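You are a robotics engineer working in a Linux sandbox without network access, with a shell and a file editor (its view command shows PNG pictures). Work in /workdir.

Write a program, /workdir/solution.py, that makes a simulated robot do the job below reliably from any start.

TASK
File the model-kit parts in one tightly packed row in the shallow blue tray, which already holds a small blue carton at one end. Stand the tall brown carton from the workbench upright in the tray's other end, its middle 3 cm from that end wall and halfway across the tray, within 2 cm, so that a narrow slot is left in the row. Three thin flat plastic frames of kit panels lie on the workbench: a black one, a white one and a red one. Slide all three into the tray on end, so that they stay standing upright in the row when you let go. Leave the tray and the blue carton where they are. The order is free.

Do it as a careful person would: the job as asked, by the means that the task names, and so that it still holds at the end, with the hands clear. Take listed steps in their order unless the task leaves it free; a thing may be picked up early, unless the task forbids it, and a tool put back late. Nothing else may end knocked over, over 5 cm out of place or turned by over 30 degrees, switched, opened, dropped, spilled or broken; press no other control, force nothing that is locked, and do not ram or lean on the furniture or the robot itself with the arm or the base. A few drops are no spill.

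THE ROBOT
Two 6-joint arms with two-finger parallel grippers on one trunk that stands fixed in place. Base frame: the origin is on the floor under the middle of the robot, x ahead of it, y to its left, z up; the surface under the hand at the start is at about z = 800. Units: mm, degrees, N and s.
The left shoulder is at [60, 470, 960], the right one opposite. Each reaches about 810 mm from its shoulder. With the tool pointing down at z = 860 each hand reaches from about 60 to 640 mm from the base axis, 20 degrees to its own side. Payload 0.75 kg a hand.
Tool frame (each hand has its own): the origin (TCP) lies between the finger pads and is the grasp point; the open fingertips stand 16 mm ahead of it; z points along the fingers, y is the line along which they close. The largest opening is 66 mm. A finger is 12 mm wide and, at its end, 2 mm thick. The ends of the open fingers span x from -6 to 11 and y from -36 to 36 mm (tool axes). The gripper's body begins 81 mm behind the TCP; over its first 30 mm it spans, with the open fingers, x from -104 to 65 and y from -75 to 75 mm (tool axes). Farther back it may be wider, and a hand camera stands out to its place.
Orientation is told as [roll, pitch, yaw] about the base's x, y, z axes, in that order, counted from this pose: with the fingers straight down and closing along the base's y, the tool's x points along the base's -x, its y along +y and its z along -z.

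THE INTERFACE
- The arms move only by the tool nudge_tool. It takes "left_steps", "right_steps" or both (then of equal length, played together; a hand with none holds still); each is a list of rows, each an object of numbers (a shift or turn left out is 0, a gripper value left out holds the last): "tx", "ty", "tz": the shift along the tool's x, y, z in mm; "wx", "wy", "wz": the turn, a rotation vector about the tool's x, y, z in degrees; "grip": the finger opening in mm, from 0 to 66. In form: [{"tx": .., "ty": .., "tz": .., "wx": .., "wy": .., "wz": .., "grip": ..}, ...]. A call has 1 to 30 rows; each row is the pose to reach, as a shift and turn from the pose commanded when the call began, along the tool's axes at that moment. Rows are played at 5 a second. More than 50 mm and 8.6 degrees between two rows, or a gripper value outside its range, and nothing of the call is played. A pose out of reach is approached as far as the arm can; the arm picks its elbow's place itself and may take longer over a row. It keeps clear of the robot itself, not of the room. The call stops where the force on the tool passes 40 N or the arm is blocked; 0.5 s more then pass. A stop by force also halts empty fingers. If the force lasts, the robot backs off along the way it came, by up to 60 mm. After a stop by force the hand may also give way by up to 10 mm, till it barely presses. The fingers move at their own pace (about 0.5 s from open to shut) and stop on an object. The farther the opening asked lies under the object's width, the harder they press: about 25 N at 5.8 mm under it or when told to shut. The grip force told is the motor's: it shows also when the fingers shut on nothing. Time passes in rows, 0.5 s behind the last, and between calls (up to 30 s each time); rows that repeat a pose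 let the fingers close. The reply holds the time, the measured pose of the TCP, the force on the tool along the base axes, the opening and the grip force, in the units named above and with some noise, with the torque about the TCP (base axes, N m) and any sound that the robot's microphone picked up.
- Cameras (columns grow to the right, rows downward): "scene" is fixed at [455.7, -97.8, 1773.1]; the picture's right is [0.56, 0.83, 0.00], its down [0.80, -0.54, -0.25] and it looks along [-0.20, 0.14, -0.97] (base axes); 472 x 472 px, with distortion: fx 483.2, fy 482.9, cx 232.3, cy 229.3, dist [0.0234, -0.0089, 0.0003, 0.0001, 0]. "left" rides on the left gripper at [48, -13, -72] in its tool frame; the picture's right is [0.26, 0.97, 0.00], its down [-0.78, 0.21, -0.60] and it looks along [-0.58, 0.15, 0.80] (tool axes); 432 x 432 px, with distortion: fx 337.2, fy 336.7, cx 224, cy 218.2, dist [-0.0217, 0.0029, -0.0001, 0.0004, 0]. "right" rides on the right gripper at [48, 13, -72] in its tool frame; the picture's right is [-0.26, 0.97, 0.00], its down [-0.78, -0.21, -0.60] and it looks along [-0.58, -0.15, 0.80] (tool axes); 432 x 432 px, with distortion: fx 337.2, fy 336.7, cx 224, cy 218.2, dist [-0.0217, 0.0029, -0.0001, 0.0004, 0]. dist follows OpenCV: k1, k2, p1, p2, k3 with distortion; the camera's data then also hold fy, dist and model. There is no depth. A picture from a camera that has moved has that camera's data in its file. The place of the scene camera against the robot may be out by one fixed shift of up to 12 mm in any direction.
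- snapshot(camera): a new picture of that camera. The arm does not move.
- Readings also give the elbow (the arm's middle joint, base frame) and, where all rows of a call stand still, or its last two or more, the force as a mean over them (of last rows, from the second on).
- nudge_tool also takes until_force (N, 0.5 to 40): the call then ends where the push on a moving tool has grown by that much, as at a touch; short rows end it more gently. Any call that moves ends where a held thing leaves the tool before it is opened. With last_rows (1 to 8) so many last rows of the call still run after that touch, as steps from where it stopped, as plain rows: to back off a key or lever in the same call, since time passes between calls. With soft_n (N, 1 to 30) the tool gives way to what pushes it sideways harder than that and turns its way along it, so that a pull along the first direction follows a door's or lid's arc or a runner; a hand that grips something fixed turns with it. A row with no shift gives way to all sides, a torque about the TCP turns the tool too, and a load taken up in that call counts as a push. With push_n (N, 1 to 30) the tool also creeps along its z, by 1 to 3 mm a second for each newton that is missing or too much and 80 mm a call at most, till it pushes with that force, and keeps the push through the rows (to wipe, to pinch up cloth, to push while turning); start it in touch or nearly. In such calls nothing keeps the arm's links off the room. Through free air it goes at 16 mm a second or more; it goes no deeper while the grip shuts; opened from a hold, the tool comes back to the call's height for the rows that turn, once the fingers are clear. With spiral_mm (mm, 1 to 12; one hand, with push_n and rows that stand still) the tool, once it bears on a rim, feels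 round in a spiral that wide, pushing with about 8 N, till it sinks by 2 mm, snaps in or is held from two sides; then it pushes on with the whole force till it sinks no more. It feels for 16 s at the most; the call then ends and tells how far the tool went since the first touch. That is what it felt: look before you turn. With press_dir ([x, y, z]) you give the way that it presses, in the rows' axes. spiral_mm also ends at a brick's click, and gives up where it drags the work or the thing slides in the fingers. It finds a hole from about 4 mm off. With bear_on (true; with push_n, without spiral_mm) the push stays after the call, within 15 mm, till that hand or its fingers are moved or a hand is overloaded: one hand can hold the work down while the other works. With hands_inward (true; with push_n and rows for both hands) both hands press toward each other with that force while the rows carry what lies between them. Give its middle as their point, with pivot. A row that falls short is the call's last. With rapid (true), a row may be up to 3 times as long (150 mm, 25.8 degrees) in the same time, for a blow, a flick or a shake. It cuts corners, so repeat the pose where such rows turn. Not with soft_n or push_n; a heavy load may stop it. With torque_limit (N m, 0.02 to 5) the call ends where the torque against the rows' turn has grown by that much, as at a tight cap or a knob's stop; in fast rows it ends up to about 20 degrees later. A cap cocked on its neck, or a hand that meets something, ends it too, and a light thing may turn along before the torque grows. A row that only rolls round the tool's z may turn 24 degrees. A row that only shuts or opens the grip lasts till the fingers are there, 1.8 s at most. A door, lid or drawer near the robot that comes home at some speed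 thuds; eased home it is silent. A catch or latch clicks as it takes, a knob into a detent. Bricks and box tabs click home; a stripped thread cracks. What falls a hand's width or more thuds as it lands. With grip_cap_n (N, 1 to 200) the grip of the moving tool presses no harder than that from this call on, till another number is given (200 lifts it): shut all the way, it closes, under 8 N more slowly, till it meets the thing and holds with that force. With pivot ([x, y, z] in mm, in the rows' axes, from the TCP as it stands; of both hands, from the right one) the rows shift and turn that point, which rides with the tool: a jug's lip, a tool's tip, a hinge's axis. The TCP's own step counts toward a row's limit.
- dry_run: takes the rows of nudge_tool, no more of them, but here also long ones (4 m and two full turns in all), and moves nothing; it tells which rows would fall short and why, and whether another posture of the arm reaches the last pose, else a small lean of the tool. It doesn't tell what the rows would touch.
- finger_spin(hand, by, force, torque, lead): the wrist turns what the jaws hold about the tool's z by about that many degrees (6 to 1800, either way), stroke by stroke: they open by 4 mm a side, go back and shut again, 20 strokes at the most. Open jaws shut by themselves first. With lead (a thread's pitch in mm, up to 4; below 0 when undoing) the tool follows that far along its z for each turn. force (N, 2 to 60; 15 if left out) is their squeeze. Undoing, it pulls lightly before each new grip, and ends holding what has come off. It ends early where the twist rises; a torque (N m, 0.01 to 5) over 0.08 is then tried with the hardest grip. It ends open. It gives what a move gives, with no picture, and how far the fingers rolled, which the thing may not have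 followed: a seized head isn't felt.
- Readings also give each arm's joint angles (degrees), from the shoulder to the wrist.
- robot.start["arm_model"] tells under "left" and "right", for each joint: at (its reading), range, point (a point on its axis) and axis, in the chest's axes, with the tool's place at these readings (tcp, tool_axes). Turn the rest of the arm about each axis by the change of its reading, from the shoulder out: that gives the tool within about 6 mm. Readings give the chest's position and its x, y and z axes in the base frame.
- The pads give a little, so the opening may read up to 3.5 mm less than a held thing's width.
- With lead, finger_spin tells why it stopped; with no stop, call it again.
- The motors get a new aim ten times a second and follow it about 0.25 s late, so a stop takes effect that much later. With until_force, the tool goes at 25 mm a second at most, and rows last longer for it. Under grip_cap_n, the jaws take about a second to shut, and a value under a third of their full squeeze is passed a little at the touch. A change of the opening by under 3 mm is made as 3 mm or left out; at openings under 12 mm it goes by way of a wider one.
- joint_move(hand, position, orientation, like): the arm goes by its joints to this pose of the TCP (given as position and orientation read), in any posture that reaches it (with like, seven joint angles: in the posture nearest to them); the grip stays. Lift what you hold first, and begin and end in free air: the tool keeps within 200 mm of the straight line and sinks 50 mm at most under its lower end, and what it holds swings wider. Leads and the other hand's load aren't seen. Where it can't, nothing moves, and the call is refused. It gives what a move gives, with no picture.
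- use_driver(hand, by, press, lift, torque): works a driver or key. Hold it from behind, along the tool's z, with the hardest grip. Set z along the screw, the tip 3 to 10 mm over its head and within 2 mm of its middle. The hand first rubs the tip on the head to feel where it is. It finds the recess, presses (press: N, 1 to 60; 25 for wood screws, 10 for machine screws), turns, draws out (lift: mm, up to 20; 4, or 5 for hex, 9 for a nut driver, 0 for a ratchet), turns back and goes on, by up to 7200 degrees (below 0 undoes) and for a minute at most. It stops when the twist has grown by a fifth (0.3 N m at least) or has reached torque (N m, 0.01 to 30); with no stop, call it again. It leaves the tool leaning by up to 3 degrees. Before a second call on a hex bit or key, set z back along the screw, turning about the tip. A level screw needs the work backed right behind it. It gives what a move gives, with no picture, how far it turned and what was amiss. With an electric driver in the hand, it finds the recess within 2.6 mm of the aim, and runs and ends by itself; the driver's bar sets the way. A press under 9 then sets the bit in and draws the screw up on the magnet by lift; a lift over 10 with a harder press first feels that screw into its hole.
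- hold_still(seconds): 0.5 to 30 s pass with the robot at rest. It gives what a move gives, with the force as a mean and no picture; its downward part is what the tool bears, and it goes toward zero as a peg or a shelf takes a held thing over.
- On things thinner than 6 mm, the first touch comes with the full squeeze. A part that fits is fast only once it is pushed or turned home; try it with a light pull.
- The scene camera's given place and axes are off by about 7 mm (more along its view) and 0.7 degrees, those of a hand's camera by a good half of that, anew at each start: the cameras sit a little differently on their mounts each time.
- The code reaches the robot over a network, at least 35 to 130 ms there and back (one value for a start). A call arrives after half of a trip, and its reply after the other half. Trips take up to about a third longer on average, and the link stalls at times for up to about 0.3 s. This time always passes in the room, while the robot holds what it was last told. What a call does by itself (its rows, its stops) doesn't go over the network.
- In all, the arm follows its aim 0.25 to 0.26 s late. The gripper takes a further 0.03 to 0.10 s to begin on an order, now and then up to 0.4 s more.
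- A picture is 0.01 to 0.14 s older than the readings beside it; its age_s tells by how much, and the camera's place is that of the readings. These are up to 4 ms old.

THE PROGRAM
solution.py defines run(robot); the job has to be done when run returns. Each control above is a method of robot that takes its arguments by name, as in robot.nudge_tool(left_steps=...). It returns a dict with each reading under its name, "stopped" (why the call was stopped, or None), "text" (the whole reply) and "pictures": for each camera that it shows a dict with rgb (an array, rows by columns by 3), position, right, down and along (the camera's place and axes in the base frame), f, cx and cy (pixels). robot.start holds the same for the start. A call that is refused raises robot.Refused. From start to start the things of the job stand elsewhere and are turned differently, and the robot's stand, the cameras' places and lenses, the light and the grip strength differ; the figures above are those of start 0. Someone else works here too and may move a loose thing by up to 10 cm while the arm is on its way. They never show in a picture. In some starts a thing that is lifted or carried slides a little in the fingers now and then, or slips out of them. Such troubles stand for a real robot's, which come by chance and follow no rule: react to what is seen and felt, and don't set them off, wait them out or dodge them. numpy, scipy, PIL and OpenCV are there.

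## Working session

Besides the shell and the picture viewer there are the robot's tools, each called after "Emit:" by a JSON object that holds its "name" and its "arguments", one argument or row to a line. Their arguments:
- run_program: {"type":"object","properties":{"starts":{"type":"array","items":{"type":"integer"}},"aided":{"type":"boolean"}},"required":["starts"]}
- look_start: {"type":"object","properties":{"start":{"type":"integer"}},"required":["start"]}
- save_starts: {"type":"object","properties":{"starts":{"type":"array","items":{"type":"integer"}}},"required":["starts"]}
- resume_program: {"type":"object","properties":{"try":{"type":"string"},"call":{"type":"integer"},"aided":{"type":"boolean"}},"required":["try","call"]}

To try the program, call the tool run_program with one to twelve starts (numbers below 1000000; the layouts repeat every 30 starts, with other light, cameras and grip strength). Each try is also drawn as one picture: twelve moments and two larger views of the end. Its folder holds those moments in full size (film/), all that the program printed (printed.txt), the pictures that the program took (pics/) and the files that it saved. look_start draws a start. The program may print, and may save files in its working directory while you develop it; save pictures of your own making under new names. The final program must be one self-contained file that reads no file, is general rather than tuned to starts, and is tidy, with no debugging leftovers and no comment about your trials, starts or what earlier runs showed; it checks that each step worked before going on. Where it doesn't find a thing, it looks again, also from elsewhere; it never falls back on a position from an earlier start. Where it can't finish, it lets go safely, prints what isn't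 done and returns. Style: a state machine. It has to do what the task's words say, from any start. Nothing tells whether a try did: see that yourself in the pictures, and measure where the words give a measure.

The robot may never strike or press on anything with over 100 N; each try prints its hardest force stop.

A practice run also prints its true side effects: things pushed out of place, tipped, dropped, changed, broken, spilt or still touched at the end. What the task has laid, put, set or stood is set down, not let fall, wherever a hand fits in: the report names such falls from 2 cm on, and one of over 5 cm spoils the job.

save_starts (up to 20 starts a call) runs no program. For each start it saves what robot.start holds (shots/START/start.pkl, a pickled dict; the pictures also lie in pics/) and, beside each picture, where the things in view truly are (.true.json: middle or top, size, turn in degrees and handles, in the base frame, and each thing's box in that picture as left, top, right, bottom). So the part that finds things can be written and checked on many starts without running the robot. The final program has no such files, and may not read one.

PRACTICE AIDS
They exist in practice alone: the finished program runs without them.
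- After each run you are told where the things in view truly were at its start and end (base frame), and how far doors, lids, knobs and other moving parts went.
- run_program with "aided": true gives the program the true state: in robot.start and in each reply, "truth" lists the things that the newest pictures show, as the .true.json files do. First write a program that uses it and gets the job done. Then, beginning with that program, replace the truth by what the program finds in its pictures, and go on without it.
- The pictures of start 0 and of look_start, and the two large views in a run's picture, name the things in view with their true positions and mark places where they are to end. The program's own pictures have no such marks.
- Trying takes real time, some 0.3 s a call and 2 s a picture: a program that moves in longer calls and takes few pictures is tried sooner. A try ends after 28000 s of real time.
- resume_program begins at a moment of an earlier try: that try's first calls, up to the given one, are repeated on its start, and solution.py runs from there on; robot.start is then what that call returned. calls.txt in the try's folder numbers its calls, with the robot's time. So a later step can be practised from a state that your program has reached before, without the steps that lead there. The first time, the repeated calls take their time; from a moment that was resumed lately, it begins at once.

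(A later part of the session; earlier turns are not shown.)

Emit:
{"name": "run_program", "arguments": {
  "starts": [2,9,5,6,7,8],
  "aided": true
}}

```text
start 2: the program ran to its end; ended at 449 s after 325 calls; force stops 0; side effects: sprue red is still touched; picture: runs/014_start2/film.png
truly, at the start (base frame, mm): box of model ballast middle [410.0, 165.0, 845.0], turned 0.0 degrees; sprue of kit panels middle [264.0, -339.0, 801.0], turned 3.0 degrees; helping-hands stand middle [650.0, 36.0, 851.0], turned -91.0 degrees; sprue of kit panels middle [269.0, 29.0, 801.0], turned -40.0 degrees; sprue of kit panels middle [325.0, 339.0, 801.0], turned -39.0 degrees; box of model diodes middle [400.0, -80.0, 839.0], turned -90.0 degrees; parts tray middle [400.0, -50.0, 812.0], turned -90.0 degrees; small craft mat middle [554.0, -122.0, 803.0], turned -90.0 degrees; magnifier middle [569.0, 35.0, 856.0], turned to -0.2 degrees (shut -5.0, open 95.0); magnifier wing nut middle [625.0, 31.0, 886.0], turned to 0.0 degrees (shut -180.0, open 90.0); clip wing nut middle [647.0, -13.0, 895.0], turned to 0.0 degrees (shut -180.0, open 90.0); clip arm middle [664.0, -24.0, 921.0], turned to -0.0 degrees (shut -60.0, open 60.0); spare clamp pin middle [629.0, 119.0, 851.0], turned to -0.0 degrees (shut -50.0, open 50.0); wired light strip middle [676.0, -32.0, 947.0], turned -97.0 degrees; spare-clamp wing nut middle [639.0, 119.0, 863.0], turned to -0.0 degrees (shut -180.0, open 90.0); yellow strip lead middle [665.0, -151.0, 881.0]
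truly, at the end (base frame, mm): box of model ballast middle [402.0, -10.0, 849.0], turned 0.0 degrees; sprue of kit panels middle [403.0, -37.0, 849.0], turned 0.0 degrees; helping-hands stand middle [650.0, 36.0, 851.0], turned -91.0 degrees; sprue of kit panels middle [400.0, -40.0, 849.0], turned 180.0 degrees; sprue of kit panels middle [402.0, -42.0, 910.0], turned 180.0 degrees; box of model diodes middle [401.0, -78.0, 839.0], turned -90.0 degrees; parts tray middle [401.0, -48.0, 812.0], turned -90.0 degrees; magnifier middle [569.0, 35.0, 856.0], turned to -0.2 degrees (shut -5.0, open 95.0); small craft mat middle [554.0, -122.0, 803.0], turned -90.0 degrees; clip arm middle [664.0, -24.0, 921.0], turned to -0.0 degrees (shut -60.0, open 60.0); blue strip lead middle [654.0, -88.0, 846.0]; wired light strip middle [676.0, -32.0, 947.0], turned -97.0 degrees; stand cross bar middle [650.0, 47.0, 876.0], turned to -0.0 degrees (shut -60.0, open 60.0); yellow strip lead middle [665.0, -151.0, 881.0]; pliers handle middle [644.0, -214.0, 828.0], turned to 34.0 degrees (shut 0.0, open 50.0); long-nose pliers middle [682.0, -221.0, 828.0], turned 63.0 degrees
truly, parts that move: magnifier turns from -5 (shut) to 95 (open) degrees: -0.2 at the start, -0.2 to -0.2 on the way, -0.2 at the end; magnifier wing nut turns from -180 (shut) to 90 (open) degrees: 0 at the start, 0 to 0 on the way, 0 at the end; clip wing nut turns from -180 (shut) to 90 (open) degrees: 0 at the start, 0 to 0 on the way, 0 at the end; clip arm turns from -60 (shut) to 60 (open) degrees: -0 at the start, -0 to -0 on the way, -0 at the end; spare clamp pin turns from -50 (shut) to 50 (open) degrees: -0 at the start, -0 to -0 on the way, -0 at the end; spare-clamp wing nut turns from -180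 (shut) to 90 (open) degrees: -0 at the start, -0 to -0 on the way, -0 at the end; crocodile clip turns from 0 (shut) to 26 (open) degrees: -0.1 at the start, -0.1 to -0.1 on the way, -0.1 at the end; stand cross bar turns from -60 (shut) to 60 (open) degrees: -0 at the start, -0 to -0 on the way, -0 at the end
FILE_FRAME: the red frame is held up on its way down
282, in run
    Job(robot).run()
    ~~~~~~~~~~~~~~^^
  File "solution.py", line 900, in run
    note('STATE', self.state.name)
    ~~~~^^^^^^^^^^^^^^^^^^^^^^^^^^
  File "solution.py", line 1322, in note
    if a and isinstance(a[0], str) and a[0] == 'STATE': LOG.append(('state', a[1], JOB[0].robot.n, _dump(JOB[0])))
                                                                                                   ~~~~~^^^^^^^^
  File "solution.py", line 1319, in _dump
    d = pickle.loads(pickle.dumps(d)); d['scene'] = s.scene and (s.scene.rec['picture'], s.scene.T)
                     ~~~~~~~~~~~~^^^
_pickle.PicklingError: Can't pickle <enum 'State'>: import of module '<run_path>' failed

start 9: the program ran to its end; ended at 53 s after 21 calls; force stops 0; side effects: none; picture: runs/014_start9/film.png
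truly, at the start (base frame, mm): box of model ballast middle [459.0, 51.0, 845.0], turned 0.0 degrees; parts tray top [450.0, -100.0, 804.0], turned -90.0 degrees; sprue of kit panels middle [443.0, -300.0, 801.0], turned -132.0 degrees; helping-hands stand middle [700.0, -14.0, 851.0], turned -92.0 degrees; sprue of kit panels middle [357.0, 48.0, 801.0], turned 15.0 degrees; sprue of kit panels middle [400.0, 194.0, 801.0], turned 143.0 degrees; cotton rag middle [403.0, 778.0, 801.0], its own corners [[296.0, 875.0, 801.0], [304.0, 677.0, 801.0], [503.0, 685.0, 801.0], [495.0, 882.0, 801.0]], 100% lying open; wire spool middle [592.0, 730.0, 815.0], turned -90.0 degrees; wire spool middle [580.0, 666.0, 815.0], turned 10.0 degrees; wire spool middle [621.0, 801.0, 815.0], turned -40.0 degrees; box of model diodes middle [450.0, -130.0, 839.0], turned -90.0 degrees; parts tray middle [450.0, -100.0, 812.0], turned -90.0 degrees; soldering iron cord middle [701.0, 630.0, 805.0]; small craft mat middle [604.0, -172.0, 803.0], turned -90.0 degrees; magnifier middle [619.0, -16.0, 856.0], turned to -0.2 degrees (shut -5.0, open 95.0); fume fan switch middle [811.0, 720.0, 817.0], turned to -12.0 degrees (shut -12.0, open 12.0)
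truly, at the end (base frame, mm): box of model ballast middle [459.0, 51.0, 845.0], turned 0.0 degrees; parts tray top [450.0, -100.0, 804.0], turned -90.0 degrees; sprue of kit panels middle [443.0, -300.0, 801.0], turned -132.0 degrees; helping-hands stand middle [700.0, -14.0, 851.0], turned -92.0 degrees; sprue of kit panels middle [357.0, 48.0, 801.0], turned 15.0 degrees; sprue of kit panels middle [400.0, 194.0, 801.0], turned 143.0 degrees; box of model diodes middle [450.0, -130.0, 839.0], turned -90.0 degrees; parts tray middle [450.0, -100.0, 812.0], turned -90.0 degrees; small craft mat middle [604.0, -172.0, 803.0], turned -90.0 degrees; magnifier middle [619.0, -16.0, 856.0], turned to -0.2 degrees (shut -5.0, open 95.0); clip wing nut middle [697.0, -63.0, 895.0], turned to 0.0 degrees (shut -180.0, open 90.0); yellow strip lead middle [714.0, -201.0, 881.0]; clip arm middle [714.0, -74.0, 921.0], turned to -0.0 degrees (shut -60.0, open 60.0); magnifier wing nut middle [675.0, -20.0, 886.0], turned to 0.0 degrees (shut -180.0, open 90.0); blue strip lead middle [704.0, -139.0, 846.0]; wired light strip middle [726.0, -82.0, 947.0], turned -97.0 degrees
truly, parts that move: magnifier turns from -5 (shut) to 95 (open) degrees: -0.2 at the start, -0.2 to -0.2 on the way, -0.2 at the end; fume fan switch turns from -12 (shut) to 12 (open) degrees: -12 at the start, -12 to -12 on the way, -12 at the end; spare-clamp wing nut turns from -180 (shut) to 90 (open) degrees: -0 at the start, -0 to -0 on the way, -0 at the end; magnifier wing nut turns from -180 (shut) to 90 (open) degrees: 0 at the start, 0 to 0 on the way, 0 at the end; stand cross bar turns from -60 (shut) to 60 (open) degrees: -0 at the start, -0 to -0 on the way, -0 at the end; clip wing nut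 turns from -180 (shut) to 90 (open) degrees: 0 at the start, 0 to 0 on the way, 0 at the end; clip arm turns from -60 (shut) to 60 (open) degrees: -0 at the start, -0 to -0 on the way, -0 at the end; crocodile clip turns from 0 (shut) to 26 (open) degrees: -0.1 at the start, -0.1 to -0.1 on the way, -0.1 at the end
GRASP: the right camera does not show the tray one where it was
282, in run
    Job(robot).run()
    ~~~~~~~~~~~~~~^^
  File "solution.py", line 900, in run
    note('STATE', self.state.name)
    ~~~~^^^^^^^^^^^^^^^^^^^^^^^^^^
  File "solution.py", line 1322, in note
    if a and isinstance(a[0], str) and a[0] == 'STATE': LOG.append(('state', a[1], JOB[0].robot.n, _dump(JOB[0])))
                                                                                                   ~~~~~^^^^^^^^
  File "solution.py", line 1319, in _dump
    d = pickle.loads(pickle.dumps(d)); d['scene'] = s.scene and (s.scene.rec['picture'], s.scene.T)
                     ~~~~~~~~~~~~^^^
_pickle.PicklingError: Can't pickle <enum 'State'>: import of module '<run_path>' failed

start 5: the program ran to its end; ended at 446 s after 320 calls; force stops 0; side effects: sprue red is still touched; picture: runs/014_start5/film.png
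truly, at the start (base frame, mm): box of model ballast middle [392.0, 229.0, 845.0], turned 0.0 degrees; parts tray top [400.0, -50.0, 804.0], turned -90.0 degrees; sprue of kit panels middle [315.0, -312.0, 801.0], turned -114.0 degrees; helping-hands stand middle [650.0, 36.0, 851.0], turned -91.0 degrees; sprue of kit panels middle [372.0, 112.0, 801.0], turned -145.0 degrees; sprue of kit panels middle [268.0, 193.0, 801.0], turned 113.0 degrees; box of model diodes middle [400.0, -80.0, 839.0], turned -90.0 degrees; parts tray middle [400.0, -50.0, 812.0], turned -90.0 degrees; small craft mat middle [554.0, -122.0, 803.0], turned -90.0 degrees; magnifier middle [569.0, 35.0, 856.0], turned to -0.2 degrees (shut -5.0, open 95.0); magnifier wing nut middle [625.0, 31.0, 886.0], turned to 0.0 degrees (shut -180.0, open 90.0); clip wing nut middle [647.0, -13.0, 895.0], turned to 0.0 degrees (shut -180.0, open 90.0); spare clamp pin middle [629.0, 119.0, 851.0], turned to -0.0 degrees (shut -50.0, open 50.0); spare-clamp wing nut middle [639.0, 119.0, 863.0], turned to -0.0 degrees (shut -180.0, open 90.0); clip arm middle [664.0, -24.0, 921.0], turned to -0.0 degrees (shut -60.0, open 60.0); blue strip lead middle [654.0, -88.0, 846.0]
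truly, at the end (base frame, mm): box of model ballast middle [402.0, -11.0, 849.0], turned 0.0 degrees; sprue of kit panels middle [401.0, -38.0, 849.0], turned -180.0 degrees; helping-hands stand middle [650.0, 36.0, 851.0], turned -91.0 degrees; sprue of kit panels middle [398.0, -41.0, 849.0], turned 180.0 degrees; sprue of kit panels middle [403.0, -43.0, 910.0], turned 0.0 degrees; box of model diodes middle [400.0, -78.0, 839.0], turned -90.0 degrees; parts tray middle [400.0, -48.0, 812.0], turned -90.0 degrees; magnifier middle [569.0, 35.0, 856.0], turned to -0.2 degrees (shut -5.0, open 95.0); small craft mat middle [554.0, -122.0, 803.0], turned -90.0 degrees; magnifier wing nut middle [625.0, 31.0, 886.0], turned to 0.0 degrees (shut -180.0, open 90.0); clip wing nut middle [647.0, -13.0, 895.0], turned to 0.0 degrees (shut -180.0, open 90.0); clip arm middle [664.0, -24.0, 921.0], turned to -0.0 degrees (shut -60.0, open 60.0); blue strip lead middle [654.0, -88.0, 846.0]; wired light strip middle [676.0, -32.0, 947.0], turned -97.0 degrees; stand cross bar middle [650.0, 47.0, 876.0], turned to -0.0 degrees (shut -60.0, open 60.0); yellow strip lead middle [665.0, -151.0, 881.0]
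truly, parts that move: magnifier turns from -5 (shut) to 95 (open) degrees: -0.2 at the start, -0.2 to -0.2 on the way, -0.2 at the end; magnifier wing nut turns from -180 (shut) to 90 (open) degrees: 0 at the start, 0 to 0 on the way, 0 at the end; clip wing nut turns from -180 (shut) to 90 (open) degrees: 0 at the start, 0 to 0 on the way, 0 at the end; spare clamp pin turns from -50 (shut) to 50 (open) degrees: -0 at the start, -0 to -0 on the way, -0 at the end; spare-clamp wing nut turns from -180 (shut) to 90 (open) degrees: -0 at the start, -0 to -0 on the way, -0 at the end; clip arm turns from -60 (shut) to 60 (open) degrees: -0 at the start, -0 to -0 on the way, -0 at the end; stand cross bar turns from -60 (shut) to 60 (open) degrees: -0 at the start, -0 to -0 on the way, -0 at the end; bar wing nut turns from -180 (shut) to 90 (open) degrees: -0 at the start, -0 to -0 on the way, -0 at the end
FILE_FRAME: the red frame is held up on its way down
282, in run
    Job(robot).run()
    ~~~~~~~~~~~~~~^^
  File "solution.py", line 900, in run
    note('STATE', self.state.name)
    ~~~~^^^^^^^^^^^^^^^^^^^^^^^^^^
  File "solution.py", line 1322, in note
    if a and isinstance(a[0], str) and a[0] == 'STATE': LOG.append(('state', a[1], JOB[0].robot.n, _dump(JOB[0])))
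                                                                                                   ~~~~~^^^^^^^^
  File "solution.py", line 1319, in _dump
    d = pickle.loads(pickle.dumps(d)); d['scene'] = s.scene and (s.scene.rec['picture'], s.scene.T)
                     ~~~~~~~~~~~~^^^
_pickle.PicklingError: Can't pickle <enum 'State'>: import of module '<run_path>' failed

start 6: the program ran to its end; ended at 462 s after 318 calls; force stops 0; side effects: sprue red is still touched; picture: runs/014_start6/film.png
truly, at the start (base frame, mm): box of model ballast middle [448.0, 107.0, 845.0], turned 0.0 degrees; parts tray top [400.0, -50.0, 804.0], turned -90.0 degrees; sprue of kit panels middle [237.0, -154.0, 801.0], turned -167.0 degrees; helping-hands stand middle [650.0, 36.0, 851.0], turned -92.0 degrees; sprue of kit panels middle [264.0, 125.0, 801.0], turned 128.0 degrees; sprue of kit panels middle [277.0, 272.0, 801.0], turned 81.0 degrees; box of model diodes middle [400.0, -80.0, 839.0], turned -90.0 degrees; parts tray middle [400.0, -50.0, 812.0], turned -90.0 degrees; notched model roof middle [570.0, 300.0, 810.0], turned -84.0 degrees; magnifier middle [569.0, 34.0, 856.0], turned to -0.2 degrees (shut -5.0, open 95.0); spare clamp pin middle [629.0, 119.0, 851.0], turned to -0.0 degrees (shut -50.0, open 50.0); spare-clamp wing nut middle [639.0, 119.0, 863.0], turned to -0.0 degrees (shut -180.0, open 90.0); magnifier wing nut middle [625.0, 30.0, 886.0], turned to 0.0 degrees (shut -180.0, open 90.0); stand cross bar middle [650.0, 47.0, 876.0], turned to -0.0 degrees (shut -60.0, open 60.0); model entrance steps middle [530.0, 460.0, 806.0], turned -86.0 degrees; small craft mat middle [554.0, -122.0, 803.0], turned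 -90.0 degrees
truly, at the end (base frame, mm): box of model ballast middle [402.0, -13.0, 849.0], turned -1.0 degrees; sprue of kit panels middle [403.0, -40.0, 849.0], turned -1.0 degrees; helping-hands stand middle [650.0, 36.0, 851.0], turned -92.0 degrees; sprue of kit panels middle [403.0, -44.0, 849.0], turned -1.0 degrees; sprue of kit panels middle [571.0, -412.0, 962.0], turned -2.0 degrees; long-nose pliers middle [682.0, -221.0, 828.0], turned 63.0 degrees; pliers handle middle [644.0, -214.0, 828.0], turned to 34.0 degrees (shut 0.0, open 50.0); model station middle [846.0, -335.0, 928.0], turned -98.0 degrees; insulation snippet middle [715.0, -220.0, 825.0], turned -158.0 degrees; glass work board middle [757.0, -267.0, 813.0], turned -91.0 degrees; yellow strip lead middle [664.0, -151.0, 881.0]; small craft mat middle [554.0, -122.0, 803.0], turned -90.0 degrees; model entrance steps middle [530.0, 460.0, 806.0], turned -86.0 degrees; blue strip lead middle [654.0, -88.0, 846.0]; large craft mat middle [776.0, -155.0, 801.0], turned -90.0 degrees; cotton rag middle [353.0, 828.0, 801.0], its own corners [[246.0, 925.0, 801.0], [254.0, 727.0, 801.0], [453.0, 735.0, 801.0], [445.0, 932.0, 801.0]], 100% lying open
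truly, parts that move: magnifier turns from -5 (shut) to 95 (open) degrees: -0.2 at the start, -0.2 to -0.2 on the way, -0.2 at the end; spare clamp pin turns from -50 (shut) to 50 (open) degrees: -0 at the start, -0 to -0 on the way, -0 at the end; spare-clamp wing nut turns from -180 (shut) to 90 (open) degrees: -0 at the start, -0 to -0 on the way, -0 at the end; magnifier wing nut turns from -180 (shut) to 90 (open) degrees: 0 at the start, 0 to 0 on the way, 0 at the end; stand cross bar turns from -60 (shut) to 60 (open) degrees: -0 at the start, -0 to -0 on the way, -0 at the end; clip wing nut turns from -180 (shut) to 90 (open) degrees: 0 at the start, 0 to 0 on the way, 0 at the end; clip arm turns from -60 (shut) to 60 (open) degrees: -0 at the start, -0 to -0 on the way, -0 at the end; pliers handle turns from 0 (shut) to 50 (open) degrees: 34 at the start, 34 to 34 on the way, 34 at the end
FILE_FRAME: the right camera does not show the tray one where it was
282, in run
    Job(robot).run()
    ~~~~~~~~~~~~~~^^
  File "solution.py", line 900, in run
    note('STATE', self.state.name)
    ~~~~^^^^^^^^^^^^^^^^^^^^^^^^^^
  File "solution.py", line 1322, in note
    if a and isinstance(a[0], str) and a[0] == 'STATE': LOG.append(('state', a[1], JOB[0].robot.n, _dump(JOB[0])))
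                                                                                                   ~~~~~^^^^^^^^
  File "solution.py", line 1319, in _dump
    d = pickle.loads(pickle.dumps(d)); d['scene'] = s.scene and (s.scene.rec['picture'], s.scene.T)
                     ~~~~~~~~~~~~^^^
_pickle.PicklingError: Can't pickle <enum 'State'>: import of module '<run_path>' failed

start 7: the program ran to its end; ended at 54 s after 21 calls; force stops 0; side effects: none; picture: runs/014_start7/film.png
truly, at the start (base frame, mm): box of model ballast middle [416.0, 204.0, 845.0], turned 0.0 degrees; parts tray top [500.0, -50.0, 804.0], turned -90.0 degrees; sprue of kit panels middle [445.0, -188.0, 801.0], turned -121.0 degrees; helping-hands stand middle [750.0, 36.0, 851.0], turned -91.0 degrees; sprue of kit panels middle [397.0, 7.0, 801.0], turned 6.0 degrees; sprue of kit panels middle [334.0, 144.0, 801.0], turned -5.0 degrees; box of model diodes middle [500.0, -80.0, 839.0], turned -90.0 degrees; parts tray middle [500.0, -50.0, 812.0], turned -90.0 degrees; magnifier middle [669.0, 35.0, 856.0], turned to -0.2 degrees (shut -5.0, open 95.0); notched model roof middle [670.0, 300.0, 810.0], turned -84.0 degrees; spare clamp pin middle [729.0, 119.0, 851.0], turned to -0.0 degrees (shut -50.0, open 50.0); spare-clamp wing nut middle [739.0, 119.0, 863.0], turned to -0.0 degrees (shut -180.0, open 90.0); magnifier wing nut middle [725.0, 31.0, 886.0], turned to 0.0 degrees (shut -180.0, open 90.0); stand cross bar middle [750.0, 47.0, 876.0], turned to -0.0 degrees (shut -60.0, open 60.0); model entrance steps middle [630.0, 460.0, 806.0], turned -86.0 degrees; bar wing nut middle [763.0, 54.0, 879.0], turned to -0.0 degrees (shut -180.0, open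 90.0)
truly, at the end (base frame, mm): box of model ballast middle [416.0, 204.0, 845.0], turned 0.0 degrees; parts tray top [500.0, -50.0, 804.0], turned -90.0 degrees; sprue of kit panels middle [445.0, -188.0, 801.0], turned -121.0 degrees; helping-hands stand middle [750.0, 36.0, 851.0], turned -91.0 degrees; sprue of kit panels middle [397.0, 7.0, 801.0], turned 6.0 degrees; sprue of kit panels middle [334.0, 144.0, 801.0], turned -5.0 degrees; box of model diodes middle [500.0, -80.0, 839.0], turned -90.0 degrees; parts tray middle [500.0, -50.0, 812.0], turned -90.0 degrees; small craft mat middle [654.0, -122.0, 803.0], turned -90.0 degrees; magnifier middle [669.0, 35.0, 856.0], turned to -0.2 degrees (shut -5.0, open 95.0); yellow strip lead middle [765.0, -151.0, 881.0]; clip arm middle [764.0, -24.0, 921.0], turned to -0.0 degrees (shut -60.0, open 60.0); blue strip lead middle [754.0, -88.0, 846.0]; wired light strip middle [776.0, -32.0, 947.0], turned -97.0 degrees; pliers handle middle [744.0, -214.0, 828.0], turned to 34.0 degrees (shut 0.0, open 50.0); stand cross bar middle [750.0, 47.0, 876.0], turned to -0.0 degrees (shut -60.0, open 60.0)
truly, parts that move: magnifier turns from -5 (shut) to 95 (open) degrees: -0.2 at the start, -0.2 to -0.2 on the way, -0.2 at the end; spare clamp pin turns from -50 (shut) to 50 (open) degrees: -0 at the start, -0 to -0 on the way, -0 at the end; spare-clamp wing nut turns from -180 (shut) to 90 (open) degrees: -0 at the start, -0 to -0 on the way, -0 at the end; magnifier wing nut turns from -180 (shut) to 90 (open) degrees: 0 at the start, 0 to 0 on the way, 0 at the end; stand cross bar turns from -60 (shut) to 60 (open) degrees: -0 at the start, -0 to -0 on the way, -0 at the end; bar wing nut turns from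 -180 (shut) to 90 (open) degrees: -0 at the start, -0 to -0 on the way, -0 at the end; clip wing nut turns from -180 (shut) to 90 (open) degrees: 0 at the start, 0 to 0 on the way, 0 at the end; clip arm turns from -60 (shut) to 60 (open) degrees: -0 at the start, -0 to -0 on the way, -0 at the end
GRASP: the right camera does not show the tray one where it was
282, in run
    Job(robot).run()
    ~~~~~~~~~~~~~~^^
  File "solution.py", line 900, in run
    note('STATE', self.state.name)
    ~~~~^^^^^^^^^^^^^^^^^^^^^^^^^^
  File "solution.py", line 1322, in note
    if a and isinstance(a[0], str) and a[0] == 'STATE': LOG.append(('state', a[1], JOB[0].robot.n, _dump(JOB[0])))
                                                                                                   ~~~~~^^^^^^^^
  File "solution.py", line 1319, in _dump
    d = pickle.loads(pickle.dumps(d)); d['scene'] = s.scene and (s.scene.rec['picture'], s.scene.T)
                     ~~~~~~~~~~~~^^^
_pickle.PicklingError: Can't pickle <enum 'State'>: import of module '<run_path>' failed

start 8: the program ran to its end; ended at 57 s after 22 calls; force stops 0; side effects: none; picture: runs/014_start8/film.png
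truly, at the start (base frame, mm): box of model ballast middle [420.0, 159.0, 845.0], turned 0.0 degrees; sprue of kit panels middle [407.0, -262.0, 801.0], turned 144.0 degrees; helping-hands stand middle [650.0, 36.0, 851.0], turned -91.0 degrees; sprue of kit panels middle [256.0, 149.0, 801.0], turned 42.0 degrees; sprue of kit panels middle [355.0, 237.0, 801.0], turned -21.0 degrees; box of model diodes middle [400.0, -80.0, 839.0], turned -90.0 degrees; parts tray middle [400.0, -50.0, 812.0], turned -90.0 degrees; small craft mat middle [554.0, -122.0, 803.0], turned -90.0 degrees; magnifier middle [569.0, 35.0, 856.0], turned to -0.2 degrees (shut -5.0, open 95.0); clip wing nut middle [647.0, -13.0, 895.0], turned to 0.0 degrees (shut -180.0, open 90.0); magnifier wing nut middle [625.0, 31.0, 886.0], turned to 0.0 degrees (shut -180.0, open 90.0); yellow strip lead middle [665.0, -151.0, 881.0]; clip arm middle [664.0, -24.0, 921.0], turned to -0.0 degrees (shut -60.0, open 60.0); wired light strip middle [676.0, -32.0, 947.0], turned -97.0 degrees; blue strip lead middle [654.0, -88.0, 846.0]; crocodile clip middle [674.0, -26.0, 927.0], turned to -0.1 degrees (shut 0.0, open 26.0)
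truly, at the end (base frame, mm): box of model ballast middle [420.0, 159.0, 845.0], turned 0.0 degrees; parts tray top [400.0, -50.0, 804.0], turned -90.0 degrees; sprue of kit panels middle [407.0, -262.0, 801.0], turned 144.0 degrees; helping-hands stand middle [650.0, 36.0, 851.0], turned -91.0 degrees; sprue of kit panels middle [256.0, 149.0, 801.0], turned 42.0 degrees; sprue of kit panels middle [355.0, 237.0, 801.0], turned -21.0 degrees; box of model diodes middle [400.0, -80.0, 839.0], turned -90.0 degrees; parts tray middle [400.0, -50.0, 812.0], turned -90.0 degrees; small craft mat middle [554.0, -122.0, 803.0], turned -90.0 degrees; magnifier middle [569.0, 35.0, 856.0], turned to -0.2 degrees (shut -5.0, open 95.0); yellow strip lead middle [665.0, -151.0, 881.0]; clip wing nut middle [647.0, -13.0, 895.0], turned to 0.0 degrees (shut -180.0, open 90.0); clip arm middle [664.0, -24.0, 921.0], turned to -0.0 degrees (shut -60.0, open 60.0); blue strip lead middle [654.0, -88.0, 846.0]; magnifier wing nut middle [625.0, 31.0, 886.0], turned to 0.0 degrees (shut -180.0, open 90.0); wired light strip middle [676.0, -32.0, 947.0], turned -97.0 degrees
truly, parts that move: magnifier turns from -5 (shut) to 95 (open) degrees: -0.2 at the start, -0.2 to -0.2 on the way, -0.2 at the end; clip wing nut turns from -180 (shut) to 90 (open) degrees: 0 at the start, 0 to 0 on the way, 0 at the end; magnifier wing nut turns from -180 (shut) to 90 (open) degrees: 0 at the start, 0 to 0 on the way, 0 at the end; clip arm turns from -60 (shut) to 60 (open) degrees: -0 at the start, -0 to -0 on the way, -0 at the end; crocodile clip turns from 0 (shut) to 26 (open) degrees: -0.1 at the start, -0.1 to -0.1 on the way, -0.1 at the end; spare-clamp wing nut turns from -180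 (shut) to 90 (open) degrees: -0 at the start, -0 to -0 on the way, -0 at the end; spare clamp pin turns from -50 (shut) to 50 (open) degrees: -0 at the start, -0 to -0 on the way, -0 at the end; stand cross bar turns from -60 (shut) to 60 (open) degrees: -0 at the start, -0 to -0 on the way, -0 at the end
GRASP: the right camera does not show the tray one where it was
282, in run
    Job(robot).run()
    ~~~~~~~~~~~~~~^^
  File "solution.py", line 900, in run
    note('STATE', self.state.name)
    ~~~~^^^^^^^^^^^^^^^^^^^^^^^^^^
  File "solution.py", line 1322, in note
    if a and isinstance(a[0], str) and a[0] == 'STATE': LOG.append(('state', a[1], JOB[0].robot.n, _dump(JOB[0])))
                                                                                                   ~~~~~^^^^^^^^
  File "solution.py", line 1319, in _dump
    d = pickle.loads(pickle.dumps(d)); d['scene'] = s.scene and (s.scene.rec['picture'], s.scene.T)
                     ~~~~~~~~~~~~^^^
_pickle.PicklingError: Can't pickle <enum 'State'>: import of module '<run_path>' failed
```

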